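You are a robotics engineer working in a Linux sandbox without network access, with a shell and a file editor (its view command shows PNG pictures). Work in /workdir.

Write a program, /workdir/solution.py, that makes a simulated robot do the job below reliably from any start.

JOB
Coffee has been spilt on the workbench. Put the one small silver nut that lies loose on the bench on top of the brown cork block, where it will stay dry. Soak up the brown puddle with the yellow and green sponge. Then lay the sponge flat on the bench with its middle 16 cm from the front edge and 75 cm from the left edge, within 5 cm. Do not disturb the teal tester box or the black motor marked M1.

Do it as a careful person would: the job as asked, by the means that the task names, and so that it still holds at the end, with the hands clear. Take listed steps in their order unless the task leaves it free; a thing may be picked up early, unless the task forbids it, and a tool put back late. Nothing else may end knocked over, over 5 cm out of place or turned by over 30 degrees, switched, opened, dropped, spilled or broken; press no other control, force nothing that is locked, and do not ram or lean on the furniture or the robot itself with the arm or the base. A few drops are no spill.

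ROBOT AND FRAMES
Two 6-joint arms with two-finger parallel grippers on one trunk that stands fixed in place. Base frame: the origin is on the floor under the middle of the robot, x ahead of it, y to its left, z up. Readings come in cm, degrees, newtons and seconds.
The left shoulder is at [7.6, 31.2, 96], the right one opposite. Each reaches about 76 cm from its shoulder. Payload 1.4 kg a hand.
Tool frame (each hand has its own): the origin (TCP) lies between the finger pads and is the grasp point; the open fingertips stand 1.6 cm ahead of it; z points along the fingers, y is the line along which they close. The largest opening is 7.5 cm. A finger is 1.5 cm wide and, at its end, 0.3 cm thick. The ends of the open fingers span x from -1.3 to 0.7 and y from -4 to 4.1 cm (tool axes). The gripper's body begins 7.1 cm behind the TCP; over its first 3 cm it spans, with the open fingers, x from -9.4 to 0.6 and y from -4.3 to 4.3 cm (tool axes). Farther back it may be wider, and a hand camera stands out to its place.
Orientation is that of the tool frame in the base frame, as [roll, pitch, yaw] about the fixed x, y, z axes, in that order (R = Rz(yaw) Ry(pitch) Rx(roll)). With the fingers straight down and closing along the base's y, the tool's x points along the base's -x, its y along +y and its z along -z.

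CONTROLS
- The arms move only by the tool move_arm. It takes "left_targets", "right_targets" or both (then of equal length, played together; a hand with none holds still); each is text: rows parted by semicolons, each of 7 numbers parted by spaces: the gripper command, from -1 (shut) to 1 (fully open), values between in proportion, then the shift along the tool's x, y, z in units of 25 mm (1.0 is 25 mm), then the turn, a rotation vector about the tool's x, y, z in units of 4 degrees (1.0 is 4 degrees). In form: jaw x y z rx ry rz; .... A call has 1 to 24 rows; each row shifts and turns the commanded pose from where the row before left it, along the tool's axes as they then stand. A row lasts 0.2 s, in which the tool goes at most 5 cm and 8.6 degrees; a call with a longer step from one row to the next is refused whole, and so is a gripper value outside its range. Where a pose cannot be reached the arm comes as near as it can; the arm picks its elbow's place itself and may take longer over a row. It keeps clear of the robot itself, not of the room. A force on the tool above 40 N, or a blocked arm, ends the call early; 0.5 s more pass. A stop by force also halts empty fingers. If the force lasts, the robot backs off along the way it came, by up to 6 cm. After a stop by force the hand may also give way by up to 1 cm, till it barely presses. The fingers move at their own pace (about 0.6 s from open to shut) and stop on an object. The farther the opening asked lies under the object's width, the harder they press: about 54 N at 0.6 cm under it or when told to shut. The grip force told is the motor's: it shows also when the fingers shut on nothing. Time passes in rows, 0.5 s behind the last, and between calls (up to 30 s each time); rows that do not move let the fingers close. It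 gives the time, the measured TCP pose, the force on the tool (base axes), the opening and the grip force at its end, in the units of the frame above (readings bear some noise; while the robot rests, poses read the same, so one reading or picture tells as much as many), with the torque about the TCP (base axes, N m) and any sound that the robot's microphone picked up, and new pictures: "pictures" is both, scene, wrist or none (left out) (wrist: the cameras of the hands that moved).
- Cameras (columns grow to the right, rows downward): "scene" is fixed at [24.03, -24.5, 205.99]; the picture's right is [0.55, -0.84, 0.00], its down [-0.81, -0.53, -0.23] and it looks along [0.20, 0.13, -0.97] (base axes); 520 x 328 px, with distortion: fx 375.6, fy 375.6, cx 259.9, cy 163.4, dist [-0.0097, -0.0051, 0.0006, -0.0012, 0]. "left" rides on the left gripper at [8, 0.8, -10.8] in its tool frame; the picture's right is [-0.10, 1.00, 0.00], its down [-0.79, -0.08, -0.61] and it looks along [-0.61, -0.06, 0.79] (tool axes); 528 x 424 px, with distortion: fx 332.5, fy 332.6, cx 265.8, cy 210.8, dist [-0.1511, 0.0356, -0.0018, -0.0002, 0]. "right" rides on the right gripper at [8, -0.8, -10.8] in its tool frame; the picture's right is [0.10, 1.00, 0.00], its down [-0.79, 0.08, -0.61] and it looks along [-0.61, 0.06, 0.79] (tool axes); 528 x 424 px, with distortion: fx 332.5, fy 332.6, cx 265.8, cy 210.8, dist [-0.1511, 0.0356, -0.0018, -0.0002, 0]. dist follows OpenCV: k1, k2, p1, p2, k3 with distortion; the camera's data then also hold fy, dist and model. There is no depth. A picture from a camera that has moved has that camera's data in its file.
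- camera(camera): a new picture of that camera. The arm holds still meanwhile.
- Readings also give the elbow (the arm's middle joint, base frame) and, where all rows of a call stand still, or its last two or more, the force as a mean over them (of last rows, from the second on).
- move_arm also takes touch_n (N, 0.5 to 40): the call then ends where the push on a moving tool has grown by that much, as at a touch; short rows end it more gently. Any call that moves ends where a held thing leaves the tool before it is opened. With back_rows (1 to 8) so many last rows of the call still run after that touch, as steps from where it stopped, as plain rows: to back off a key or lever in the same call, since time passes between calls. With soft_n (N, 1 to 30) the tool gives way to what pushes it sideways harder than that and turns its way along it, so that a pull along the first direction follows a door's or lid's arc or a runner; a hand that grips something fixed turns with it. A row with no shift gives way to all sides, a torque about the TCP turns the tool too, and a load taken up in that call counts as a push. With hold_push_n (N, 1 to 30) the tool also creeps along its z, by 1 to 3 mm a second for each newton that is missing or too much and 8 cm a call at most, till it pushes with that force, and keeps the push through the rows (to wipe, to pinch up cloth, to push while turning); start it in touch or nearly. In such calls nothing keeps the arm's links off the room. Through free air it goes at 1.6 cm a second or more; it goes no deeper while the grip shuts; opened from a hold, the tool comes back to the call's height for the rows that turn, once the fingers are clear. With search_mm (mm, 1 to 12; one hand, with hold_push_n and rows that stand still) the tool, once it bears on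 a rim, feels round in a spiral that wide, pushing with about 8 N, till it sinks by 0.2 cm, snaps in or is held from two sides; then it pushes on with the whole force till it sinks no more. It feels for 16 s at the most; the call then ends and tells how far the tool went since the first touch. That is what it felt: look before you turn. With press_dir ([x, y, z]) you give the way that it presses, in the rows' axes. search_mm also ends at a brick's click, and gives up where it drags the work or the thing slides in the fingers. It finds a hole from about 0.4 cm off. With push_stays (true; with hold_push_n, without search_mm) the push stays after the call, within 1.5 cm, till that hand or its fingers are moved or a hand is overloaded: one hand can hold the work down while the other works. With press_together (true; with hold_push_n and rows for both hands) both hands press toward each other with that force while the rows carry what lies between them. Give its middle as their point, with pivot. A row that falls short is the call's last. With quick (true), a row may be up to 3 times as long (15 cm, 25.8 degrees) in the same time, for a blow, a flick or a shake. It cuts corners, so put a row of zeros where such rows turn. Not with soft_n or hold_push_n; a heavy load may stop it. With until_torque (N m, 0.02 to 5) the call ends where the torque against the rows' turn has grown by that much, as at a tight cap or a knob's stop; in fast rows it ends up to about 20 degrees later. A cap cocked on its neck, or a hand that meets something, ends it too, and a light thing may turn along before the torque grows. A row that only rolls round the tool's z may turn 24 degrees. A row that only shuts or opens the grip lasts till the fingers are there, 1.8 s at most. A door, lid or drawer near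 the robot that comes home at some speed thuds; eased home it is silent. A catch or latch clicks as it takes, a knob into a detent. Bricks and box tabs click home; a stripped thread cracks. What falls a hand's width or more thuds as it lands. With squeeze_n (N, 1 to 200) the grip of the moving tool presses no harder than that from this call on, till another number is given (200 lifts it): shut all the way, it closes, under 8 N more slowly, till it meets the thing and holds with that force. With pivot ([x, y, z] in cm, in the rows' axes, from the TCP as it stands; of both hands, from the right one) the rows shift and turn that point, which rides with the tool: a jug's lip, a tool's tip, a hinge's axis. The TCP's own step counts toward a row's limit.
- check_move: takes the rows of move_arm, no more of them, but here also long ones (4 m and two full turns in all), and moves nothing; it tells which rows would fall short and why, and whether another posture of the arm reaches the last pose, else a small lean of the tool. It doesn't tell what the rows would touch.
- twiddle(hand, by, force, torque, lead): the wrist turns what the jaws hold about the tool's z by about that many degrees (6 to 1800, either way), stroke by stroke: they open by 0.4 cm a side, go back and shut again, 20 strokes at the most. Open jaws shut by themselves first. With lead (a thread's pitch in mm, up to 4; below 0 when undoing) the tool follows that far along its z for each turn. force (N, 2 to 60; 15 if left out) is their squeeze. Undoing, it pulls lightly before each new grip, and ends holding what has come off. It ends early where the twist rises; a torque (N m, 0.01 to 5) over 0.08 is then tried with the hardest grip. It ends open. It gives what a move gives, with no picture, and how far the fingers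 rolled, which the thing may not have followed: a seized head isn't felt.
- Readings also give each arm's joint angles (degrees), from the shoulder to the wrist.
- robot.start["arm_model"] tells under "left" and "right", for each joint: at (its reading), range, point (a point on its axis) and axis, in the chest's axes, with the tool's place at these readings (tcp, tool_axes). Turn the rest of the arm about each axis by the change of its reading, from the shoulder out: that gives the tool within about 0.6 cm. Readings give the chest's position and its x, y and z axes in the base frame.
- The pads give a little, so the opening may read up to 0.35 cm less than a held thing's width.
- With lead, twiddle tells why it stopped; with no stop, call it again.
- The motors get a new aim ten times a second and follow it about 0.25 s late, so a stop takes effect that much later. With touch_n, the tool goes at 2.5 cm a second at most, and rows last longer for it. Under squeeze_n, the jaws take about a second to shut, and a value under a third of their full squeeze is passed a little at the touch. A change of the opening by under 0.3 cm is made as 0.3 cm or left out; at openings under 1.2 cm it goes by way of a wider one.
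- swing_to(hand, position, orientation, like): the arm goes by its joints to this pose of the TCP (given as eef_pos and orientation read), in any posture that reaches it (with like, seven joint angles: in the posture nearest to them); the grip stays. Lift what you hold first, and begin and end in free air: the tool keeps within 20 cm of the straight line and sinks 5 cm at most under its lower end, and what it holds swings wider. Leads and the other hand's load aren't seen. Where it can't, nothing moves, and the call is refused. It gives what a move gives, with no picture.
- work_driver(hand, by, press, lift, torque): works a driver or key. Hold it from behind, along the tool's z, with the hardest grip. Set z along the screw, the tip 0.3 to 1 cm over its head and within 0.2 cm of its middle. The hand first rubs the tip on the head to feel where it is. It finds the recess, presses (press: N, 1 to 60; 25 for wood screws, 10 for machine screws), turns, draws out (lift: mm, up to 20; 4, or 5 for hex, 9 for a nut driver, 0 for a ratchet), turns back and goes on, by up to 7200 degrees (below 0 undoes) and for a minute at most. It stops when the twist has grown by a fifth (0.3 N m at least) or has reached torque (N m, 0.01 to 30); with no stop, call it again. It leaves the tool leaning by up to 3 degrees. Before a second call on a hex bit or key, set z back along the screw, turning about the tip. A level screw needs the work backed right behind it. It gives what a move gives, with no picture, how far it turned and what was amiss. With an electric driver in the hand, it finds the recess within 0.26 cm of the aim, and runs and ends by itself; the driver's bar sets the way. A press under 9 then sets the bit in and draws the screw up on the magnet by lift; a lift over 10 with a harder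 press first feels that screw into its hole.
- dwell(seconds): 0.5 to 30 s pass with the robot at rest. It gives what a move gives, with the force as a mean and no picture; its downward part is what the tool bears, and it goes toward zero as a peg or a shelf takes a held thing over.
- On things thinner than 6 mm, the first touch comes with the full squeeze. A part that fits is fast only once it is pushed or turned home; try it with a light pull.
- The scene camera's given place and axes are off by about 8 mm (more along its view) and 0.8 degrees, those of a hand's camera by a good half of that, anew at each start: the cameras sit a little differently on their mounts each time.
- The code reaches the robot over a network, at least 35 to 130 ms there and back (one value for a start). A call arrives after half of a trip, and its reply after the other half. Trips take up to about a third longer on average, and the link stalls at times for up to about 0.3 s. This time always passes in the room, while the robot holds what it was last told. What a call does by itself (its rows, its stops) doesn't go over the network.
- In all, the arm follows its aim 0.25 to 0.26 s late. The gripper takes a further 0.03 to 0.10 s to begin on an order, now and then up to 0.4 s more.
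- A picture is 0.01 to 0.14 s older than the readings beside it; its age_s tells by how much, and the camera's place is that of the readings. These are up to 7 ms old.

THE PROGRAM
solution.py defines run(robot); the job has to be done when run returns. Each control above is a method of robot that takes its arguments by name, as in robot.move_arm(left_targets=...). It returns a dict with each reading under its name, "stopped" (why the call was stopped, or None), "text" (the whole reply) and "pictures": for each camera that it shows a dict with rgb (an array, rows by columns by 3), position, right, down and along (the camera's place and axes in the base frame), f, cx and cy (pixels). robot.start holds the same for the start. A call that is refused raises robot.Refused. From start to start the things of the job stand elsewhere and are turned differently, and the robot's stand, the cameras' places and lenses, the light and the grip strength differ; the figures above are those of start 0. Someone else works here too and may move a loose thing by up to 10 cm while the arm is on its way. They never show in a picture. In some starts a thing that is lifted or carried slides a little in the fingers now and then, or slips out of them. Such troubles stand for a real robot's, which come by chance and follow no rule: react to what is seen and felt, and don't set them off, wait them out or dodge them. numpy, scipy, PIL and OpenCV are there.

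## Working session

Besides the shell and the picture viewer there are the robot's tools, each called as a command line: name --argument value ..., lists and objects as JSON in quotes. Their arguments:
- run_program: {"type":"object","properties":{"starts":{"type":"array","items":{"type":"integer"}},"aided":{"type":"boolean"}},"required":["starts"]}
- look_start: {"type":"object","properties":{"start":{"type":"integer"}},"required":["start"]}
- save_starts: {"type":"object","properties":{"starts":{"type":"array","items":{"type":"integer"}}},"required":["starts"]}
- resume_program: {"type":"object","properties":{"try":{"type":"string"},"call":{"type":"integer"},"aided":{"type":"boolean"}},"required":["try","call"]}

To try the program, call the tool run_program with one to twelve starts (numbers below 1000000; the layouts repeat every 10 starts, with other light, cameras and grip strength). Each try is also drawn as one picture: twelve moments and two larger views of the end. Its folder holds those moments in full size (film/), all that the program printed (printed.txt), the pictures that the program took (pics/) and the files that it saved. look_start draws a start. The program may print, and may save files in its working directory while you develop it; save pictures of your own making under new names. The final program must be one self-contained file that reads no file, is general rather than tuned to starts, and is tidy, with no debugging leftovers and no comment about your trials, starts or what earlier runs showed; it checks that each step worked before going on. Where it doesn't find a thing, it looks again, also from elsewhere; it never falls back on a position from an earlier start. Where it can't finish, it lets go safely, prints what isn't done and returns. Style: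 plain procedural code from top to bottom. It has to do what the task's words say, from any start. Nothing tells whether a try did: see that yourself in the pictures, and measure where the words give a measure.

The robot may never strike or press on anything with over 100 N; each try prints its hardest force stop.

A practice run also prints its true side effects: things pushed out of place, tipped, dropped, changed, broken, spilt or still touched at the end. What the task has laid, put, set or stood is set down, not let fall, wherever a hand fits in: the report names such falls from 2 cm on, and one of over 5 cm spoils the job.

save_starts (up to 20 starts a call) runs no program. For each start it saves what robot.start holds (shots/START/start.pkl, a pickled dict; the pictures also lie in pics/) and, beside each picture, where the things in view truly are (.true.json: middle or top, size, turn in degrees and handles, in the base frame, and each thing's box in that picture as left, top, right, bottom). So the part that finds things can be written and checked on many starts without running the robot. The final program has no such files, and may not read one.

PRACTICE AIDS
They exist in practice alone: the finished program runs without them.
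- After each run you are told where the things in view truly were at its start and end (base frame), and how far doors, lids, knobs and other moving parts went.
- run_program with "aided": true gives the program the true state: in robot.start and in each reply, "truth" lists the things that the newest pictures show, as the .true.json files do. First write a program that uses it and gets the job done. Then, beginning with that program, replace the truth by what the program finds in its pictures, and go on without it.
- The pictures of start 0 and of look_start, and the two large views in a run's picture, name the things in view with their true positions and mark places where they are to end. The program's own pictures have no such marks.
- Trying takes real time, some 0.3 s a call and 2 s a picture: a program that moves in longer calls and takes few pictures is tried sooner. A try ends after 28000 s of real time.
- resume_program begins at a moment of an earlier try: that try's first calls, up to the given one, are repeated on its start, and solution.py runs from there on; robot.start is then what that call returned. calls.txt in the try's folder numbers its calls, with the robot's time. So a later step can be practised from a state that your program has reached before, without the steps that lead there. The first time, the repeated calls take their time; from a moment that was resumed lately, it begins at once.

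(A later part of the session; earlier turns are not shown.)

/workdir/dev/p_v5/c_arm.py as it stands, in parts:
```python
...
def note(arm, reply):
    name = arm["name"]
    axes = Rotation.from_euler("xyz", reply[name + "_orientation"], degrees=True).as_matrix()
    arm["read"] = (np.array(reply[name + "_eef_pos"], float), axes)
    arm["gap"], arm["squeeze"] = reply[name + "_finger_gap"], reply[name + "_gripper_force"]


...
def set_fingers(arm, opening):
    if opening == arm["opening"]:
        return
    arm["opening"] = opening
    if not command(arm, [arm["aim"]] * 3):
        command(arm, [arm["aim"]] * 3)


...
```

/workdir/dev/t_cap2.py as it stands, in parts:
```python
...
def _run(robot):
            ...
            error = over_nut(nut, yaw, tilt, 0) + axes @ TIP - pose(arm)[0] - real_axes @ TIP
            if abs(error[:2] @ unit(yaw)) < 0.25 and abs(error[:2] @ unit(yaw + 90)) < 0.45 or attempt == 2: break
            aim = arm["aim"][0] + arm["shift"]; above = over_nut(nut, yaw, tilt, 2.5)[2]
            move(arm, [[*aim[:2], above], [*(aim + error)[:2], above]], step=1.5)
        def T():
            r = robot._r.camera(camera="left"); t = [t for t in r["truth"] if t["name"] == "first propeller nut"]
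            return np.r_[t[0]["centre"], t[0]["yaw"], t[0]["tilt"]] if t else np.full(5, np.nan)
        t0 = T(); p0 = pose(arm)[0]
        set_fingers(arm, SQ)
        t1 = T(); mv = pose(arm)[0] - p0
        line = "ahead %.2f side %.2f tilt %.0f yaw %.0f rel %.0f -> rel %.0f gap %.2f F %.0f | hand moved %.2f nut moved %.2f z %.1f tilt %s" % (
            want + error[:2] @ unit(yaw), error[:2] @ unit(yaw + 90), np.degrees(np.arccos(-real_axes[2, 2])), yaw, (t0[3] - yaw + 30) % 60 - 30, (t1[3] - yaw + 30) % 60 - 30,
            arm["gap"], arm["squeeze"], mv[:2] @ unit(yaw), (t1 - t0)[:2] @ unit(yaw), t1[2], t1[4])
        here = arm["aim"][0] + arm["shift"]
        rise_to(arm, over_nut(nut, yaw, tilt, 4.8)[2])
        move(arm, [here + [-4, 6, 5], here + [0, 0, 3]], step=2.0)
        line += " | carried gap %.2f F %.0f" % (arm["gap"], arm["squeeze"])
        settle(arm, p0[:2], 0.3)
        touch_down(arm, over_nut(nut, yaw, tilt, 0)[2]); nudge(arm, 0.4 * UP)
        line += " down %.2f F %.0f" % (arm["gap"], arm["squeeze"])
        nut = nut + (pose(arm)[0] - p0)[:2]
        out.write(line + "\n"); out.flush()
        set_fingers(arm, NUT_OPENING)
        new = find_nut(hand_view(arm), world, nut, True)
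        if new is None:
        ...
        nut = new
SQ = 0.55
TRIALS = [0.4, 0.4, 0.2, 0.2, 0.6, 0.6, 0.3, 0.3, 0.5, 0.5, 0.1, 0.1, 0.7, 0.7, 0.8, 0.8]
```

run_program --starts '[708,700,711,719]' --aided true

```text
start 708: the program ran to its end; ended at 373 s after 397 calls; force stops 0; side effects: none; picture: runs/042_start708/film.png
truly, at the start (base frame, cm): first propeller nut middle [52.0, 11.0, 80.2], turned -90.0 degrees; sanding block middle [44.2, 26.0, 81.5], turned 105.0 degrees; sponge middle [48.8, -17.3, 81.6]; workbench front strip top [47.0, -30.0, 80.0], turned -90.0 degrees; servo tester middle [64.3, 2.4, 81.5], turned -21.0 degrees; first brushless motor middle [71.3, -14.0, 81.7], turned -85.0 degrees; throttle knob middle [63.3, 3.5, 82.9], turned to 0.0 degrees (shut 0.0, open 240.0); servo plug middle [64.0, 18.3, 80.1], turned 180.0 degrees; servo lead middle [65.3, 24.6, 80.1]; tester power key middle [66.1, 0.3, 82.3], slid to -0.0 (shut 0.0, open 0.2); servo horn middle [65.1, 32.6, 84.0], turned to -31.0 degrees (shut -60.0, open 60.0); servo middle [64.5, 32.0, 81.9], turned -90.0 degrees; first propeller washer middle [67.1, -14.4, 81.3], turned -85.0 degrees; second propeller washer middle [67.4, -21.4, 81.3], turned -72.0 degrees; first motor bell middle [69.3, -14.1, 81.5], turned to -0.0 degrees (shut 0.0, open 360.0); motor lead middle [69.9, -11.8, 80.9]
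truly, at the end (base frame, cm): first propeller nut middle [54.1, 11.4, 80.2], turned -83.0 degrees; sanding block middle [44.2, 26.0, 81.5], turned 105.0 degrees; sponge middle [48.8, -17.3, 81.6]; workbench front strip top [47.0, -30.0, 80.0], turned -90.0 degrees; servo tester middle [64.3, 2.4, 81.5], turned -21.0 degrees; first brushless motor middle [71.3, -14.0, 81.7], turned -85.0 degrees; throttle knob middle [63.3, 3.5, 82.9], turned to 0.0 degrees (shut 0.0, open 240.0); tester power key middle [66.1, 0.3, 82.3], slid to -0.0 (shut 0.0, open 0.2); servo lead middle [65.3, 24.6, 80.1]; supply lead socket middle [73.2, 8.8, 80.4], turned 0.0 degrees; first motor phase a bullet plug middle [69.7, -6.2, 80.3], turned -47.0 degrees; servo middle [64.5, 32.0, 81.9], turned -90.0 degrees; servo horn middle [65.1, 32.6, 84.0], turned to -31.0 degrees (shut -60.0, open 60.0); first motor phase b bullet plug middle [70.7, -6.7, 80.3], turned -42.0 degrees; tachometer power key middle [79.0, 11.6, 83.4], slid to -0.0 (shut 0.0, open 0.2); supply lead middle [75.7, 24.3, 80.5]
truly, parts that move: throttle knob turns from 0 (shut) to 240 (open) degrees: 0 at the start, 0 to 0 on the way, 0 at the end; tester power key slides from 0 (shut) to 2 (open) mm: -0 at the start, -0 to -0 on the way, -0 at the end; servo horn turns from -60 (shut) to 60 (open) degrees: -31 at the start, -31 to -31 on the way, -31 at the end; first motor bell turns from 0 (shut) to 360 (open) degrees: -0 at the start, -0 to -0 on the way, -0 at the end; second motor bell turns from 0 (shut) to 360 (open) degrees: -0.5 at the start, -0.5 to -0.5 on the way, -0.5 at the end; tachometer power key slides from 0 (shut) to 2 (open) mm: -0 at the start, -0 to -0 on the way, -0 at the end

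start 700: the program ran to its end; ended at 370 s after 374 calls; force stops 0; side effects: none; picture: runs/042_start700/film.png
truly, at the start (base frame, cm): first propeller nut middle [52.0, 16.0, 80.2], turned -90.0 degrees; sanding block middle [47.2, 28.5, 81.5], turned 15.0 degrees; sponge middle [50.6, -17.9, 81.6]; workbench front strip top [47.0, -25.0, 80.0], turned -90.0 degrees; servo tester middle [65.7, 12.3, 81.5], turned 72.0 degrees; first brushless motor middle [71.3, -9.0, 81.7], turned -85.0 degrees; first propeller washer middle [67.1, -9.4, 81.3], turned -85.0 degrees; second propeller washer middle [67.4, -16.4, 81.3], turned -72.0 degrees; third propeller washer middle [67.1, -21.6, 81.3], turned -83.0 degrees; first motor bell middle [69.3, -9.1, 81.5], turned to -0.0 degrees (shut 0.0, open 360.0); second motor bell middle [69.8, -15.6, 81.5], turned to -0.5 degrees (shut 0.0, open 360.0); motor lead middle [69.9, -6.8, 80.9]; third motor bell middle [69.1, -21.4, 81.5], turned to -0.0 degrees (shut 0.0, open 360.0); motor lead middle [70.4, -7.1, 81.2]; motor lead middle [70.8, -8.0, 81.4]; second brushless motor middle [71.7, -15.0, 81.6], turned -71.0 degrees
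truly, at the end (base frame, cm): first propeller nut middle [54.9, 15.0, 80.2], turned -69.0 degrees; sanding block middle [47.2, 28.5, 81.5], turned 15.0 degrees; sponge middle [50.6, -17.9, 81.6]; workbench front strip top [47.0, -25.0, 80.0], turned -90.0 degrees; servo tester middle [65.7, 12.3, 81.5], turned 72.0 degrees; first brushless motor middle [71.3, -9.0, 81.7], turned -85.0 degrees; throttle knob middle [64.7, 11.3, 82.9], turned to 0.0 degrees (shut 0.0, open 240.0); servo plug middle [64.0, 23.3, 80.1], turned 180.0 degrees; tester power key middle [67.7, 14.2, 82.3], slid to -0.0 (shut 0.0, open 0.2); servo lead middle [65.3, 29.6, 80.1]; insulation offcut middle [76.0, 9.5, 80.2], turned 20.0 degrees; servo middle [64.5, 37.0, 81.9], turned -90.0 degrees; first motor phase c bullet plug middle [69.6, -4.3, 80.3], turned 76.0 degrees; supply lead middle [75.7, 29.3, 80.5]; supply lead middle [75.1, 30.6, 80.5]; motor lead middle [69.9, -6.8, 80.9]
truly, parts that move: first motor bell turns from 0 (shut) to 360 (open) degrees: -0 at the start, -0 to -0 on the way, -0 at the end; second motor bell turns from 0 (shut) to 360 (open) degrees: -0.5 at the start, -0.5 to -0.5 on the way, -0.5 at the end; third motor bell turns from 0 (shut) to 360 (open) degrees: -0 at the start, -0 to -0 on the way, -0 at the end; servo horn turns from -60 (shut) to 60 (open) degrees: -31 at the start, -31 to -31 on the way, -31 at the end; throttle knob turns from 0 (shut) to 240 (open) degrees: 0 at the start, 0 to 0 on the way, 0 at the end; tester power key slides from 0 (shut) to 2 (open) mm: -0 at the start, -0 to -0 on the way, -0 at the end; tachometer power key slides from 0 (shut) to 2 (open) mm: -0 at the start, -0 to -0 on the way, -0 at the end; left stand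 clamp turns from 0 (shut) to 90 (open) degrees: 0 at the start, 0 to 0 on the way, 0 at the end

start 711: the program ran to its end; ended at 408 s after 407 calls; force stops 0; side effects: none; picture: runs/042_start711/film.png
truly, at the start (base frame, cm): first propeller nut middle [47.0, 11.0, 80.2], turned -90.0 degrees; sanding block middle [48.6, 23.5, 81.5], turned -69.0 degrees; sponge middle [49.7, -20.9, 81.6]; workbench front strip top [42.0, -30.0, 80.0], turned -90.0 degrees; servo tester middle [62.0, 2.2, 81.5], turned 20.0 degrees; first brushless motor middle [66.3, -14.0, 81.7], turned -85.0 degrees; servo horn middle [60.1, 32.6, 84.0], turned to -31.0 degrees (shut -60.0, open 60.0); servo middle [59.5, 32.0, 81.9], turned -90.0 degrees; throttle knob middle [60.6, 2.3, 82.9], turned to 0.0 degrees (shut 0.0, open 240.0); first propeller washer middle [62.1, -14.4, 81.3], turned -85.0 degrees; second propeller washer middle [62.4, -21.4, 81.3], turned -72.0 degrees; first motor bell middle [64.3, -14.1, 81.5], turned to -0.0 degrees (shut 0.0, open 360.0); motor lead middle [64.9, -11.8, 80.9]; first motor phase a bullet plug middle [64.7, -6.2, 80.3], turned -47.0 degrees; servo lead middle [60.3, 24.6, 80.1]; motor lead middle [65.4, -12.1, 81.2]
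truly, at the end (base frame, cm): first propeller nut middle [50.2, 11.3, 80.2], turned -1.0 degrees; sanding block middle [48.6, 23.5, 81.5], turned -69.0 degrees; sponge middle [49.7, -20.9, 81.6]; workbench front strip top [42.0, -30.0, 80.0], turned -90.0 degrees; servo tester middle [62.0, 2.2, 81.5], turned 20.0 degrees; first brushless motor middle [66.3, -14.0, 81.7], turned -85.0 degrees; servo plug middle [59.0, 18.3, 80.1], turned 180.0 degrees; throttle knob middle [60.6, 2.3, 82.9], turned to 0.0 degrees (shut 0.0, open 240.0); servo lead middle [60.3, 24.6, 80.1]; tester power key middle [64.7, 1.8, 82.3], slid to -0.0 (shut 0.0, open 0.2); supply lead socket middle [68.2, 8.8, 80.4], turned 0.0 degrees; servo middle [59.5, 32.0, 81.9], turned -90.0 degrees; first motor phase a bullet plug middle [64.7, -6.2, 80.3], turned -47.0 degrees; servo horn middle [60.1, 32.6, 84.0], turned to -31.0 degrees (shut -60.0, open 60.0); first motor phase b bullet plug middle [65.7, -6.7, 80.3], turned -42.0 degrees; tachometer power key middle [74.0, 11.6, 83.4], slid to -0.0 (shut 0.0, open 0.2)
truly, parts that move: servo horn turns from -60 (shut) to 60 (open) degrees: -31 at the start, -31 to -31 on the way, -31 at the end; throttle knob turns from 0 (shut) to 240 (open) degrees: 0 at the start, 0 to 0 on the way, 0 at the end; first motor bell turns from 0 (shut) to 360 (open) degrees: -0 at the start, -0 to -0 on the way, -0 at the end; fifth motor bell turns from 0 (shut) to 360 (open) degrees: 0 at the start, 0 to 0 on the way, 0 at the end; fourth motor bell turns from 0 (shut) to 360 (open) degrees: 0.1 at the start, 0.1 to 0.1 on the way, 0.1 at the end; third motor bell turns from 0 (shut) to 360 (open) degrees: -0 at the start, -0 to -0 on the way, -0 at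 the end; tester power key slides from 0 (shut) to 2 (open) mm: -0 at the start, -0 to -0 on the way, -0 at the end; tachometer power key slides from 0 (shut) to 2 (open) mm: -0 at the start, -0 to -0 on the way, -0 at the end

start 719: the program ran to its end; ended at 378 s after 395 calls; force stops 0; side effects: none; picture: runs/042_start719/film.png
truly, at the start (base frame, cm): first propeller nut middle [52.0, 11.0, 80.2], turned -90.0 degrees; sanding block middle [52.0, 25.8, 81.5], turned -95.0 degrees; sponge middle [42.7, -15.7, 81.6]; workbench front strip top [47.0, -30.0, 80.0], turned -90.0 degrees; servo tester middle [62.3, 10.2, 81.5], turned -58.0 degrees; first brushless motor middle [71.3, -14.0, 81.7], turned -85.0 degrees; throttle knob middle [62.2, 11.6, 82.9], turned to 0.0 degrees (shut 0.0, open 240.0); tester power key middle [62.5, 7.5, 82.3], slid to -0.0 (shut 0.0, open 0.2); servo plug middle [64.0, 18.3, 80.1], turned 180.0 degrees; servo lead middle [65.3, 24.6, 80.1]; servo horn middle [65.1, 32.6, 84.0], turned to -31.0 degrees (shut -60.0, open 60.0); servo middle [64.5, 32.0, 81.9], turned -90.0 degrees
truly, at the end (base frame, cm): first propeller nut middle [54.0, 10.4, 80.2], turned -82.0 degrees; sanding block middle [52.0, 25.8, 81.5], turned -95.0 degrees; sponge middle [42.7, -15.7, 81.6]; workbench front strip top [47.0, -30.0, 80.0], turned -90.0 degrees; servo tester middle [62.3, 10.2, 81.5], turned -58.0 degrees; first brushless motor middle [71.3, -14.0, 81.7], turned -85.0 degrees; throttle knob middle [62.2, 11.6, 82.9], turned to 0.0 degrees (shut 0.0, open 240.0); servo plug middle [64.0, 18.3, 80.1], turned 180.0 degrees; servo lead middle [65.3, 24.6, 80.1]; supply lead socket middle [73.2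, 8.8, 80.4], turned 0.0 degrees; first motor phase a bullet plug middle [69.7, -6.2, 80.3], turned -47.0 degrees; first motor phase b bullet plug middle [70.7, -6.7, 80.3], turned -42.0 degrees; servo middle [64.5, 32.0, 81.9], turned -90.0 degrees; first motor phase c bullet plug middle [69.6, -9.3, 80.3], turned 76.0 degrees; supply lead middle [75.7, 24.3, 80.5]; supply lead middle [75.1, 25.6, 80.5]
truly, parts that move: throttle knob turns from 0 (shut) to 240 (open) degrees: 0 at the start, 0 to 0 on the way, 0 at the end; tester power key slides from 0 (shut) to 2 (open) mm: -0 at the start, -0 to -0 on the way, -0 at the end; servo horn turns from -60 (shut) to 60 (open) degrees: -31 at the start, -31 to -31 on the way, -31 at the end; tachometer power key slides from 0 (shut) to 2 (open) mm: -0 at the start, -0 to -0 on the way, -0 at the end; left stand clamp turns from 0 (shut) to 90 (open) degrees: 0 at the start, 0 to 0 on the way, 0 at the end
```

```bash
cd /workdir/runs; p=$(ls -d * | tail -1 | cut -c1-3); cat ${p}_*/cap.txt | sort -k2 -n | sed 's/ side / s/; s/ tilt [0-9]* yaw [-0-9]*//; s/hand moved [-0-9.]* nut moved/mv/; s/ z 80\.[0-9]//; s/carried gap/c/'
```

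```text
ahead -0.14 s-0.24 rel 13 -> rel 8 gap 0.68 F 43 | mv -0.03 tilt 0.0 | c 0.68 F 43 down 0.68 F 43
ahead -0.11 s0.22 rel 14 -> rel 12 gap 0.76 F 45 | mv 0.05 tilt 0.0 | c 0.79 F 24 down 0.79 F 24
ahead -0.09 s0.18 rel 6 -> rel 2 gap 0.70 F 45 | mv -0.04 tilt 0.0 | c 0.70 F 45 down 0.70 F 45
ahead -0.05 s-0.04 rel 1 -> rel 1 gap 0.70 F 44 | mv 0.04 tilt 0.0 | c 0.70 F 44 down 0.70 F 44
ahead 0.02 s-0.01 rel -14 -> rel 1 gap 0.69 F 46 | mv -0.05 tilt 2.0 | c 0.69 F 46 down 0.69 F 45
ahead 0.02 s0.09 rel -30 -> rel -29 gap 0.80 F 41 | mv 0.02 tilt 2.0 | c 0.80 F 32 down 0.80 F 32
ahead 0.03 s-0.02 rel 1 -> rel 1 gap 0.75 F 11 | mv -0.04 tilt 0.0 | c 0.75 F 11 down 0.75 F 11
ahead 0.03 s0.26 rel 30 -> rel 30 gap 0.80 F 42 | mv 0.00 tilt 1.0 | c 0.80 F 42 down 0.80 F 42
ahead 0.05 s0.27 rel 24 -> rel 20 gap 0.79 F 45 | mv 0.03 tilt 0.0 | c 0.79 F 44 down 0.79 F 44
ahead 0.07 s0.04 rel -15 -> rel -4 gap 0.73 F 49 | mv 0.13 tilt 1.0 | c 0.73 F 22 down 0.73 F 21
ahead 0.08 s0.11 rel -4 -> rel -4 gap 0.71 F 37 | mv 0.10 tilt 0.0 | c 0.71 F 37 down 0.71 F 37
ahead 0.09 s-0.28 rel 2 -> rel 0 gap 0.70 F 47 | mv 0.03 tilt 3.0 | c 0.70 F 46 down 0.70 F 46
ahead 0.09 s0.06 rel 0 -> rel -1 gap 0.70 F 46 | mv -0.04 tilt 1.0 | c 0.70 F 47 down 0.70 F 46
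ahead 0.10 s0.43 rel -22 -> rel -21 gap 0.78 F 40 | mv 0.09 tilt 0.0 | c 0.78 F 39 down 0.78 F 39
ahead 0.11 s-0.07 rel 13 -> rel -4 gap 0.74 F 15 | mv 0.14 tilt 0.0 | c 0.74 F 15 down 0.74 F 15
ahead 0.12 s0.08 rel -0 -> rel -0 gap 0.71 F 45 | mv 0.10 tilt 0.0 | c 0.71 F 44 down 0.71 F 44
ahead 0.13 s0.05 rel -21 -> rel -20 gap 0.78 F 44 | mv 0.00 tilt 0.0 | c 0.78 F 44 down 0.78 F 44
ahead 0.17 s0.01 rel -15 -> rel 0 gap 0.75 F 15 | mv 0.17 tilt 2.0 | c 0.75 F 14 down 0.75 F 15
ahead 0.19 s0.28 rel -29 -> rel -29 gap 0.82 F 21 | mv 0.02 tilt 0.0 | c 0.82 F 21 down 0.82 F 21
ahead 0.22 s0.29 rel -27 -> rel -26 gap 0.79 F 44 | mv 0.00 tilt 2.0 | c 0.79 F 44 down 0.79 F 44
ahead 0.24 s0.01 rel -25 -> rel -23 gap 0.79 F 44 | mv -0.00 tilt 1.0 | c 0.79 F 44 down 0.79 F 44
ahead 0.25 s-0.11 rel 1 -> rel -1 gap 0.71 F 44 | mv 0.03 tilt 0.0 | c 0.71 F 44 down 0.71 F 44
ahead 0.25 s0.20 rel 11 -> rel 2 gap 0.69 F 46 | mv 0.05 tilt 1.0 | c 0.69 F 46 down 0.69 F 46
ahead 0.26 s-0.03 rel -11 -> rel -0 gap 0.71 F 44 | mv 0.00 tilt 1.0 | c 0.71 F 43 down 0.71 F 43
ahead 0.27 s-0.24 rel -5 -> rel -1 gap 0.70 F 49 | mv 0.05 tilt 3.0 | c 0.70 F 49 down 0.70 F 49
ahead 0.31 s-0.21 rel -8 -> rel -4 gap 0.69 F 48 | mv 0.29 tilt 2.0 | c 0.69 F 48 down 0.69 F 48
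ahead 0.31 s0.19 rel 27 -> rel 27 gap 0.79 F 45 | mv -0.05 tilt 1.0 | c 0.79 F 45 down 0.79 F 45
ahead 0.33 s0.16 rel 15 -> rel -27 gap 0.79 F 44 | mv 0.16 tilt 2.0 | c 0.79 F 44 down 0.79 F 44
ahead 0.36 s0.23 rel -16 -> rel -3 gap 0.71 F 44 | mv 0.09 tilt 1.0 | c 0.71 F 44 down 0.71 F 44
ahead 0.37 s-0.00 rel -27 -> rel -25 gap 0.80 F 39 | mv 0.02 tilt 5.0 | c 0.80 F 30 down 0.80 F 30
ahead 0.38 s-0.17 rel -24 -> rel -3 gap 0.74 F 15 | mv -0.01 tilt 2.0 | c 0.74 F 15 down 0.74 F 15
ahead 0.39 s-0.16 rel -27 -> rel -25 gap 0.79 F 44 | mv 0.01 tilt 2.0 | c 0.79 F 44 down 0.79 F 44
ahead 0.40 s0.37 rel 29 -> rel 29 gap 0.82 F 41 | mv 0.02 tilt 0.0 | c 0.82 F 41 down 0.82 F 40
ahead 0.41 s0.02 rel -13 -> rel -2 gap 0.69 F 46 | mv 0.04 tilt 2.0 | c 0.69 F 46 down 0.69 F 46
ahead 0.42 s-0.03 rel -12 -> rel -2 gap 0.70 F 45 | mv 0.17 tilt 3.0 | c 0.70 F 45 down 0.70 F 45
ahead 0.44 s0.05 rel -1 -> rel -1 gap 0.69 F 48 | mv 0.04 tilt 0.0 | c 0.69 F 48 down 0.69 F 49
ahead 0.44 s0.08 rel -14 -> rel -3 gap 0.74 F 15 | mv 0.02 tilt 1.0 | c 0.74 F 16 down 0.74 F 16
ahead 0.45 s-0.07 rel 2 -> rel -0 gap 0.71 F 43 | mv -0.03 tilt 1.0 | c 0.71 F 44 down 0.71 F 44
ahead 0.46 s-0.26 rel -24 -> rel -2 gap 0.75 F 11 | mv 0.01 tilt 3.0 | c 0.75 F 11 down 0.75 F 11
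ahead 0.47 s0.17 rel -29 -> rel -27 gap 0.80 F 42 | mv 0.02 tilt 1.0 | c 0.80 F 32 down 0.80 F 32
ahead 0.49 s-0.03 rel -21 -> rel -2 gap 0.74 F 14 | mv -0.01 tilt 1.0 | c 0.74 F 14 down 0.74 F 14
ahead 0.49 s0.26 rel -29 -> rel -29 gap 0.82 F 20 | mv 0.02 tilt 0.0 | c 0.82 F 21 down 0.82 F 21
ahead 0.51 s-0.05 rel 11 -> rel 2 gap 0.70 F 44 | mv -0.11 tilt 1.0 | c 0.70 F 44 down 0.70 F 44
ahead 0.52 s0.04 rel 19 -> rel -3 gap 0.74 F 16 | mv 0.14 tilt 1.0 | c 0.74 F 16 down 0.74 F 16
ahead 0.53 s-0.22 rel -18 -> rel -3 gap 0.69 F 47 | mv 0.14 tilt 2.0 | c 0.69 F 47 down 0.69 F 47
ahead 0.53 s0.12 rel -16 -> rel 0 gap 0.69 F 47 | mv 0.14 tilt 2.0 | c 0.69 F 47 down 0.69 F 47
ahead 0.54 s-0.02 rel 16 -> rel 3 gap 0.74 F 15 | mv -0.04 tilt 1.0 | c 0.74 F 15 down 0.74 F 16
ahead 0.58 s-0.22 rel -28 -> rel -24 gap 0.82 F 40 | mv 0.11 tilt 2.0 | c 0.82 F 40 down 0.82 F 40
ahead 0.58 s-0.26 rel -8 -> rel -1 gap 0.70 F 38 | mv 0.07 tilt 3.0 | c 0.70 F 38 down 0.70 F 38
ahead 0.59 s-0.14 rel -18 -> rel 24 gap 0.82 F 20 | mv -0.10 tilt 1.0 | c 0.82 F 21 down 0.82 F 20
ahead 0.60 s0.11 rel -15 -> rel -3 gap 0.70 F 45 | mv -0.11 tilt 2.0 | c 0.70 F 45 down 0.70 F 44
ahead 0.61 s0.01 rel -24 -> rel -23 gap 0.80 F 42 | mv -0.09 tilt 1.0 | c 0.80 F 42 down 0.80 F 42
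ahead 0.63 s0.04 rel -1 -> rel -1 gap 0.71 F 44 | mv 0.03 tilt 2.0 | c 0.71 F 45 down 0.71 F 45
ahead 0.65 s-0.18 rel 29 -> rel 29 gap 0.79 F 43 | mv 0.04 tilt 4.0 | c 0.79 F 44 down 0.79 F 44
ahead 0.66 s0.07 rel 17 -> rel 2 gap 0.74 F 15 | mv 0.09 tilt 0.0 | c 0.74 F 15 down 0.74 F 16
ahead 0.67 s0.21 rel 12 -> rel 1 gap 0.69 F 48 | mv -0.13 tilt 1.0 | c 0.69 F 48 down 0.69 F 48
ahead 0.68 s-0.00 rel -26 -> rel -3 gap 0.74 F 16 | mv 0.22 tilt 1.0 | c 0.74 F 16 down 0.74 F 16
ahead 0.68 s0.07 rel -13 -> rel -4 gap 0.71 F 43 | mv 0.10 tilt 2.0 | c 0.71 F 42 down 0.71 F 42
ahead 0.68 s0.14 rel 0 -> rel -2 gap 0.69 F 48 | mv -0.04 tilt 1.0 | c 0.69 F 48 down 0.69 F 48
ahead 0.69 s0.05 rel -27 -> rel -26 gap 0.80 F 42 | mv 0.10 tilt 0.0 | c 0.80 F 42 down 0.80 F 42
ahead 0.73 s0.11 rel 13 -> rel -2 gap 0.70 F 46 | mv 0.00 tilt 2.0 | c 0.70 F 46 down 0.70 F 46
ahead 0.81 s-0.08 rel 0 -> rel 0 gap 0.70 F 46 | mv -0.04 tilt 2.0 | c 0.70 F 46 down 0.70 F 46
ahead 0.84 s0.09 rel 9 -> rel 2 gap 0.71 F 41 | mv -0.03 tilt 3.0 | c 0.71 F 42 down 0.71 F 41
ahead 0.94 s-0.00 rel 5 -> rel -0 gap 0.68 F 43 | mv 0.03 tilt 1.0 | c 0.68 F 43 down 0.68 F 42
```

```bash
cd /workdir; cat > solution.py <<'EOF'
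def run(robot):
    rows = lambda ws: "; ".join(f"{w / 3.75 - 1:.4f} 0 0 0 0 0 0" for w in ws)
    for k in range(6):
        r = robot.move_arm(left_targets=rows([1.87, 1.54, 1.21, 0.88, 0.55, 0.55, 0.55]))
        print(r["t"], r["left_eef_pos"], r["left_finger_gap"], r["left_gripper_force"], r["stopped"])
        if k < 5: robot.move_arm(left_targets=rows([2.2] * 3))
    r = robot.move_arm(left_targets=rows([2.2] * 3) + "; -0.41 0 0 -1.2 0 0 0")
    r = robot.move_arm(left_targets=rows([1.87, 1.54, 1.21, 0.88, 0.55, 0.55, 0.55]))
    print("empty", r["left_finger_gap"], r["left_gripper_force"])
EOF
```

```text
(no output)
```

resume_program --try "038_start708" --call 19

```text
start 708: the program ran to its end; ended at 49 s after 13 calls; force stops 0; side effects: none; picture: runs/043_start708/film.png
truly, at the start (base frame, cm): first propeller nut middle [52.0, 11.0, 80.2], turned -90.0 degrees; sanding block middle [44.2, 26.0, 81.5], turned 105.0 degrees; sponge middle [48.8, -17.3, 81.6]; workbench front strip top [47.0, -30.0, 80.0], turned -90.0 degrees; servo tester middle [64.3, 2.4, 81.5], turned -21.0 degrees; first brushless motor middle [71.3, -14.0, 81.7], turned -85.0 degrees; throttle knob middle [63.3, 3.5, 82.9], turned to 0.0 degrees (shut 0.0, open 240.0); servo plug middle [64.0, 18.3, 80.1], turned 180.0 degrees; servo lead middle [65.3, 24.6, 80.1]; tester power key middle [66.1, 0.3, 82.3], slid to -0.0 (shut 0.0, open 0.2); servo horn middle [65.1, 32.6, 84.0], turned to -31.0 degrees (shut -60.0, open 60.0); servo middle [64.5, 32.0, 81.9], turned -90.0 degrees; first propeller washer middle [67.1, -14.4, 81.3], turned -85.0 degrees; second propeller washer middle [67.4, -21.4, 81.3], turned -72.0 degrees; first motor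 bell middle [69.3, -14.1, 81.5], turned to -0.0 degrees (shut 0.0, open 360.0); motor lead middle [69.9, -11.8, 80.9]
truly, at the end (base frame, cm): first propeller nut middle [52.1, 11.0, 80.2], turned -83.0 degrees; sanding block middle [44.2, 26.0, 81.5], turned 105.0 degrees; sponge middle [48.8, -17.3, 81.6]; workbench front strip top [47.0, -30.0, 80.0], turned -90.0 degrees; servo tester middle [64.3, 2.4, 81.5], turned -21.0 degrees; first brushless motor middle [71.3, -14.0, 81.7], turned -85.0 degrees; servo plug middle [64.0, 18.3, 80.1], turned 180.0 degrees; throttle knob middle [63.3, 3.5, 82.9], turned to 0.0 degrees (shut 0.0, open 240.0); tester power key middle [66.1, 0.3, 82.3], slid to -0.0 (shut 0.0, open 0.2); servo lead middle [65.3, 24.6, 80.1]; supply lead socket middle [73.2, 8.8, 80.4], turned 0.0 degrees; servo middle [64.5, 32.0, 81.9], turned -90.0 degrees; servo horn middle [65.1, 32.6, 84.0], turned to -31.0 degrees (shut -60.0, open 60.0); supply lead middle [75.7, 24.3, 80.5]; supply lead middle [75.1, 25.6, 80.5]; tachometer power key middle [79.0, 11.6, 83.4], slid to -0.0 (shut 0.0, open 0.2)
truly, parts that move: throttle knob turns from 0 (shut) to 240 (open) degrees: 0 at the start, 0 to 0 on the way, 0 at the end; tester power key slides from 0 (shut) to 2 (open) mm: -0 at the start, -0 to -0 on the way, -0 at the end; servo horn turns from -60 (shut) to 60 (open) degrees: -31 at the start, -31 to -31 on the way, -31 at the end; first motor bell turns from 0 (shut) to 360 (open) degrees: -0 at the start, -0 to -0 on the way, -0 at the end; tachometer power key slides from 0 (shut) to 2 (open) mm: -0 at the start, -0 to -0 on the way, -0 at the end
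26.0 [51.65, 11.02, 81.84] 0.69 47.3 None
29.9 [51.57, 10.87, 81.86] 0.69 48.3 None
33.7 [51.57, 10.76, 81.85] 0.69 47.9 None
37.3 [51.53, 10.69, 81.85] 0.69 50.6 None
40.7 [51.52, 10.69, 81.83] 0.69 51.7 None
44.7 [51.58, 10.86, 81.82] 0.69 48.1 None
empty 0.56 0.0
```

```bash
cd /workdir/dev; python3 - <<'EOF'
s=open('t_cap2.py').read()
s=s.replace('''        set_fingers(arm, SQ)
''','''        r = robot.move_arm(left_targets="; ".join(["-1 0 0 0 0 0 0"] * 3), squeeze_n=SQ); note(arm, r); arm["opening"] = 0.0
''')
s=s[:s.index('SQ = 0.55')]+'''SQ = 3
TRIALS = [0.4, 0.4, 0.6, 0.6, 0.7, 0.7, 0.8, 0.8, 0.7, 0.7, 0.8, 0.8, 0.9, 0.9, 0.9, 0.9, 1.0, 1.0]
'''
open('t_cap3.py','w').write(s)
EOF
cat p/*.py hook.py t_cap3.py > ../solution.py; python3 -m py_compile ../solution.py
```

```text
(no output)
```

run_program --starts '[708,720,721]' --aided true

```text
start 708: the program ran to its end; ended at 435 s after 447 calls; force stops 0; side effects: none; picture: runs/044_start708/film.png
truly, at the start (base frame, cm): first propeller nut middle [52.0, 11.0, 80.2], turned -90.0 degrees; sanding block middle [44.2, 26.0, 81.5], turned 105.0 degrees; sponge middle [48.8, -17.3, 81.6]; workbench front strip top [47.0, -30.0, 80.0], turned -90.0 degrees; servo tester middle [64.3, 2.4, 81.5], turned -21.0 degrees; first brushless motor middle [71.3, -14.0, 81.7], turned -85.0 degrees; throttle knob middle [63.3, 3.5, 82.9], turned to 0.0 degrees (shut 0.0, open 240.0); servo plug middle [64.0, 18.3, 80.1], turned 180.0 degrees; servo lead middle [65.3, 24.6, 80.1]; tester power key middle [66.1, 0.3, 82.3], slid to -0.0 (shut 0.0, open 0.2); servo horn middle [65.1, 32.6, 84.0], turned to -31.0 degrees (shut -60.0, open 60.0); servo middle [64.5, 32.0, 81.9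], turned -90.0 degrees; first propeller washer middle [67.1, -14.4, 81.3], turned -85.0 degrees; second propeller washer middle [67.4, -21.4, 81.3], turned -72.0 degrees; first motor bell middle [69.3, -14.1, 81.5], turned to -0.0 degrees (shut 0.0, open 360.0); motor lead middle [69.9, -11.8, 80.9]
truly, at the end (base frame, cm): first propeller nut middle [53.9, 11.8, 80.2], turned -77.0 degrees; sanding block middle [44.2, 26.0, 81.5], turned 105.0 degrees; sponge middle [48.8, -17.3, 81.6]; workbench front strip top [47.0, -30.0, 80.0], turned -90.0 degrees; servo tester middle [64.3, 2.4, 81.5], turned -21.0 degrees; first brushless motor middle [71.3, -14.0, 81.7], turned -85.0 degrees; throttle knob middle [63.3, 3.5, 82.9], turned to 0.0 degrees (shut 0.0, open 240.0); tester power key middle [66.1, 0.3, 82.3], slid to -0.0 (shut 0.0, open 0.2); servo lead middle [65.3, 24.6, 80.1]; supply lead socket middle [73.2, 8.8, 80.4], turned 0.0 degrees; servo middle [64.5, 32.0, 81.9], turned -90.0 degrees; servo horn middle [65.1, 32.6, 84.0], turned to -31.0 degrees (shut -60.0, open 60.0); first motor phase a bullet plug middle [69.7, -6.2, 80.3], turned -47.0 degrees; first motor phase b bullet plug middle [70.7, -6.7, 80.3], turned -42.0 degrees; supply lead middle [75.7, 24.3, 80.5]; tachometer power key middle [79.0, 11.6, 83.4], slid to -0.0 (shut 0.0, open 0.2)
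truly, parts that move: throttle knob turns from 0 (shut) to 240 (open) degrees: 0 at the start, 0 to 0 on the way, 0 at the end; tester power key slides from 0 (shut) to 2 (open) mm: -0 at the start, -0 to -0 on the way, -0 at the end; servo horn turns from -60 (shut) to 60 (open) degrees: -31 at the start, -31 to -31 on the way, -31 at the end; first motor bell turns from 0 (shut) to 360 (open) degrees: -0 at the start, -0 to -0 on the way, -0 at the end; second motor bell turns from 0 (shut) to 360 (open) degrees: -0.5 at the start, -0.5 to -0.5 on the way, -0.5 at the end; tachometer power key slides from 0 (shut) to 2 (open) mm: -0 at the start, -0 to -0 on the way, -0 at the end

start 720: the program ran to its end; ended at 435 s after 449 calls; force stops 0; side effects: none; picture: runs/044_start720/film.png
truly, at the start (base frame, cm): first propeller nut middle [52.0, 16.0, 80.2], turned -90.0 degrees; sanding block middle [47.2, 28.5, 81.5], turned 15.0 degrees; sponge middle [50.6, -17.9, 81.6]; workbench front strip top [47.0, -25.0, 80.0], turned -90.0 degrees; servo tester middle [65.7, 12.3, 81.5], turned 72.0 degrees; first brushless motor middle [71.3, -9.0, 81.7], turned -85.0 degrees; first propeller washer middle [67.1, -9.4, 81.3], turned -85.0 degrees; second propeller washer middle [67.4, -16.4, 81.3], turned -72.0 degrees; third propeller washer middle [67.1, -21.6, 81.3], turned -83.0 degrees; first motor bell middle [69.3, -9.1, 81.5], turned to -0.0 degrees (shut 0.0, open 360.0); second motor bell middle [69.8, -15.6, 81.5], turned to -0.5 degrees (shut 0.0, open 360.0); third motor bell middle [69.1, -21.4, 81.5], turned to -0.0 degrees (shut 0.0, open 360.0); motor lead middle [69.9, -6.8, 80.9]; motor lead middle [70.4, -7.1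, 81.2]; motor lead middle [70.8, -8.0, 81.4]; throttle knob middle [64.7, 11.3, 82.9], turned to 0.0 degrees (shut 0.0, open 240.0)
truly, at the end (base frame, cm): first propeller nut middle [60.8, 13.3, 80.2], turned -8.0 degrees; sanding block middle [47.2, 28.5, 81.5], turned 15.0 degrees; sponge middle [50.6, -17.9, 81.6]; workbench front strip top [47.0, -25.0, 80.0], turned -90.0 degrees; servo tester middle [65.7, 12.3, 81.5], turned 72.0 degrees; first brushless motor middle [71.3, -9.0, 81.7], turned -85.0 degrees; throttle knob middle [64.7, 11.3, 82.9], turned to 0.0 degrees (shut 0.0, open 240.0); servo plug middle [64.0, 23.3, 80.1], turned 180.0 degrees; servo lead middle [65.3, 29.6, 80.1]; supply lead socket middle [73.2, 13.8, 80.4], turned 0.0 degrees; servo middle [64.5, 37.0, 81.9], turned -90.0 degrees; supply lead middle [75.7, 29.3, 80.5]; supply lead middle [75.1, 30.6, 80.5]; motor lead middle [69.9, -6.8, 80.9]; motor lead middle [70.4, -7.1, 81.2]; first propeller washer middle [67.1, -9.4, 81.3], turned -85.0 degrees
truly, parts that move: first motor bell turns from 0 (shut) to 360 (open) degrees: -0 at the start, -0 to -0 on the way, -0 at the end; second motor bell turns from 0 (shut) to 360 (open) degrees: -0.5 at the start, -0.5 to -0.5 on the way, -0.5 at the end; third motor bell turns from 0 (shut) to 360 (open) degrees: -0 at the start, -0 to -0 on the way, -0 at the end; throttle knob turns from 0 (shut) to 240 (open) degrees: 0 at the start, 0 to 0 on the way, 0 at the end; servo horn turns from -60 (shut) to 60 (open) degrees: -31 at the start, -31 to -31 on the way, -31 at the end; tester power key slides from 0 (shut) to 2 (open) mm: -0 at the start, -0 to -0 on the way, -0 at the end; tachometer power key slides from 0 (shut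) to 2 (open) mm: -0 at the start, -0 to -0 on the way, -0 at the end
lost

start 721: the program ran to its end; ended at 311 s after 312 calls; force stops 0; side effects: motor bell/cap tipped; picture: runs/044_start721/film.png
truly, at the start (base frame, cm): first propeller nut middle [47.0, 11.0, 80.2], turned -90.0 degrees; sanding block middle [48.6, 23.5, 81.5], turned -69.0 degrees; sponge middle [49.7, -20.9, 81.6]; workbench front strip top [42.0, -30.0, 80.0], turned -90.0 degrees; servo tester middle [62.0, 2.2, 81.5], turned 20.0 degrees; first brushless motor middle [66.3, -14.0, 81.7], turned -85.0 degrees; servo horn middle [60.1, 32.6, 84.0], turned to -31.0 degrees (shut -60.0, open 60.0); servo middle [59.5, 32.0, 81.9], turned -90.0 degrees; throttle knob middle [60.6, 2.3, 82.9], turned to 0.0 degrees (shut 0.0, open 240.0); first propeller washer middle [62.1, -14.4, 81.3], turned -85.0 degrees; servo lead middle [60.3, 24.6, 80.1]; first motor bell middle [64.3, -14.1, 81.5], turned to -0.0 degrees (shut 0.0, open 360.0)
truly, at the end (base frame, cm): first propeller nut middle [47.9, 8.7, 80.2], turned -49.0 degrees; sanding block middle [48.6, 23.5, 81.5], turned -69.0 degrees; sponge middle [49.7, -20.9, 81.6]; workbench front strip top [42.0, -30.0, 80.0], turned -90.0 degrees; servo tester middle [62.0, 2.2, 81.5], turned 20.0 degrees; first brushless motor middle [66.3, -14.0, 81.7], turned -85.0 degrees; servo plug middle [59.0, 18.3, 80.1], turned 180.0 degrees; throttle knob middle [60.6, 2.3, 82.9], turned to 0.0 degrees (shut 0.0, open 240.0); servo lead middle [60.3, 24.6, 80.1]; supply lead socket middle [68.2, 8.8, 80.4], turned 0.0 degrees; first motor phase a bullet plug middle [64.7, -6.2, 80.3], turned -47.0 degrees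; first motor phase b bullet plug middle [65.7, -6.7, 80.3], turned -42.0 degrees; servo middle [59.5, 32.0, 81.9], turned -90.0 degrees; first motor phase c bullet plug middle [64.6, -9.3, 80.3], turned 76.0 degrees; supply lead middle [70.7, 24.3, 80.5]; supply lead middle [70.1, 25.6, 80.5]
truly, parts that move: servo horn turns from -60 (shut) to 60 (open) degrees: -31 at the start, -31 to -31 on the way, -31 at the end; throttle knob turns from 0 (shut) to 240 (open) degrees: 0 at the start, 0 to 0 on the way, 0 at the end; first motor bell turns from 0 (shut) to 360 (open) degrees: -0 at the start, -0 to -0 on the way, -0 at the end; fifth motor bell turns from 0 (shut) to 360 (open) degrees: 0 at the start, 0 to 0 on the way, 0 at the end; fourth motor bell turns from 0 (shut) to 360 (open) degrees: 0.1 at the start, 0.1 to 0.1 on the way, 0.1 at the end; third motor bell turns from 0 (shut) to 360 (open) degrees: -0 at the start, -0 to -0 on the way, -0 at the end; tester power key slides from 0 (shut) to 2 (open) mm: -0 at the start, -0 to -0 on the way, -0 at the end; tachometer power key slides from 0 (shut) to 2 (open) mm: -0 at the start, -0 to -0 on the way, -0 at the end
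lost
```

```bash
cd /workdir/runs; p=$(ls -d * | tail -1 | cut -c1-3); cat ${p}_*/cap.txt | sort -k2 -n | sed 's/ side [-0-9.]*//; s/ tilt [0-9]* yaw [-0-9]*//; s/hand moved [-0-9.]* nut moved/mv/; s/ z 80\.[0-9]//; s/carried gap/c/; s/ -> rel />/; s/ down.*//; s/ahead //; s/ |//g'
```

```text
0.17 rel -28>-25 gap 0.84 F 20 mv 0.01 tilt 0.0 c 0.84 F 20
0.31 rel 1>0 gap 0.69 F 50 mv 0.02 tilt 1.0 c 0.76 F 7
0.33 rel -5>-1 gap 0.72 F 21 mv 0.05 tilt 0.0 c 0.72 F 21
0.33 rel -25>-24 gap 0.79 F 24 mv -0.00 tilt 1.0 c 0.79 F 24
0.43 rel 2>-1 gap 0.68 F 49 mv 0.04 tilt 1.0 c 0.76 F 6
0.44 rel -8>-3 gap 0.69 F 50 mv 0.03 tilt 1.0 c 0.69 F 50
0.45 rel -13>16 gap 0.79 F 20 mv 0.00 tilt 1.0 c 0.79 F 21
0.46 rel -14>3 gap 0.73 F 26 mv -0.21 tilt 1.0 c 0.73 F 26
0.49 rel -9>3 gap 0.74 F 19 mv -0.01 tilt 0.0 c 0.74 F 19
0.50 rel 12>0 gap 0.69 F 50 mv 0.02 tilt 1.0 c 0.69 F 50
0.51 rel -15>0 gap 0.73 F 21 mv 0.15 tilt 1.0 c 0.73 F 21
0.53 rel 28>27 gap 0.82 F 19 mv 0.06 tilt 0.0 c 0.82 F 20
0.57 rel -2>-1 gap 0.72 F 19 mv -0.05 tilt 2.0 c 0.72 F 19
0.58 rel -29>-28 gap 0.81 F 31 mv -0.02 tilt 4.0 c 0.81 F 31
0.62 rel -10>-4 gap 0.72 F 29 mv 0.21 tilt 1.0 c 0.00 F 46
0.62 rel 17>1 gap 0.77 F 7 mv -0.03 tilt 0.0 c 0.77 F 7
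0.62 rel 17>-4 gap 0.73 F 21 mv 0.11 tilt 0.0 c 0.73 F 22
0.64 rel -2>-1 gap 0.69 F 50 mv -0.05 tilt 1.0 c 0.69 F 50
0.65 rel 2>-1 gap 0.73 F 19 mv 0.00 tilt 0.0 c 0.73 F 20
0.66 rel -2>-1 gap 0.72 F 20 mv -0.01 tilt 0.0 c 0.72 F 19
0.68 rel 21>20 gap 0.80 F 20 mv -0.03 tilt 1.0 c 0.80 F 20
0.68 rel -14>-3 gap 0.77 F 7 mv 0.01 tilt 2.0 c 0.77 F 6
0.69 rel -27>-26 gap 0.82 F 25 mv 0.01 tilt 0.0 c 0.82 F 26
0.72 rel 15>-4 gap 0.72 F 22 mv 0.04 tilt 0.0 c 0.72 F 22
0.73 rel 22>20 gap 0.79 F 40 mv 0.10 tilt 3.0 c 0.79 F 41
0.74 rel 14>1 gap 0.73 F 17 mv -0.02 tilt 1.0 c 0.73 F 18
0.75 rel 28>27 gap 0.80 F 28 mv 0.02 tilt 1.0 c 0.80 F 29
0.78 rel -17>-3 gap 0.68 F 50 mv 0.15 tilt 2.0 c 0.68 F 49
0.78 rel 14>-19 gap 0.78 F 40 mv 0.19 tilt 2.0 c 0.78 F 40
0.78 rel -17>4 gap 0.68 F 50 mv 0.28 tilt 0.0 c 0.68 F 50
0.81 rel 11>-4 gap 0.76 F 7 mv 0.00 tilt 0.0 c 0.76 F 8
0.82 rel 0>-1 gap 0.69 F 51 mv 0.08 tilt 2.0 c 0.69 F 50
0.82 rel -15>-4 gap 0.76 F 8 mv -0.01 tilt 2.0 c 0.76 F 8
0.84 rel -27>-26 gap 0.80 F 22 mv -0.01 tilt 1.0 c 0.80 F 21
0.85 rel -16>-1 gap 0.69 F 28 mv 0.14 tilt 2.0 c 0.69 F 28
0.86 rel 11>1 gap 0.73 F 21 mv 0.05 tilt 1.0 c 0.73 F 20
0.89 rel 20>18 gap 0.87 F 5 mv 0.00 tilt 1.0 c 0.87 F 4
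0.91 rel -29>-23 gap 0.79 F 25 mv 0.06 tilt 1.0 c 0.79 F 25
0.93 rel -21>1 gap 0.77 F 6 mv 0.09 tilt 3.0 c 0.77 F 7
0.93 rel 28>28 gap 0.82 F 24 mv 0.03 tilt 0.0 c 0.82 F 23
0.95 rel 10>-5 gap 0.72 F 23 mv 0.10 tilt 1.0 c 0.72 F 23
0.97 rel -3>-1 gap 0.73 F 19 mv 0.02 tilt 1.0 c 0.73 F 18
0.99 rel 14>-4 gap 0.76 F 8 mv 0.02 tilt 2.0 c 0.76 F 5
1.00 rel 29>-30 gap 0.82 F 19 mv 0.07 tilt 5.0 c 0.86 F 6
1.04 rel 0>-2 gap 0.69 F 50 mv 0.02 tilt 1.0 c 0.69 F 50
1.13 rel 2>0 gap 0.69 F 45 mv 0.00 tilt 0.0 c 0.69 F 45
1.18 rel 17>9 gap 0.00 F 42 mv 5.34 tilt 0.0 c 0.00 F 42
```

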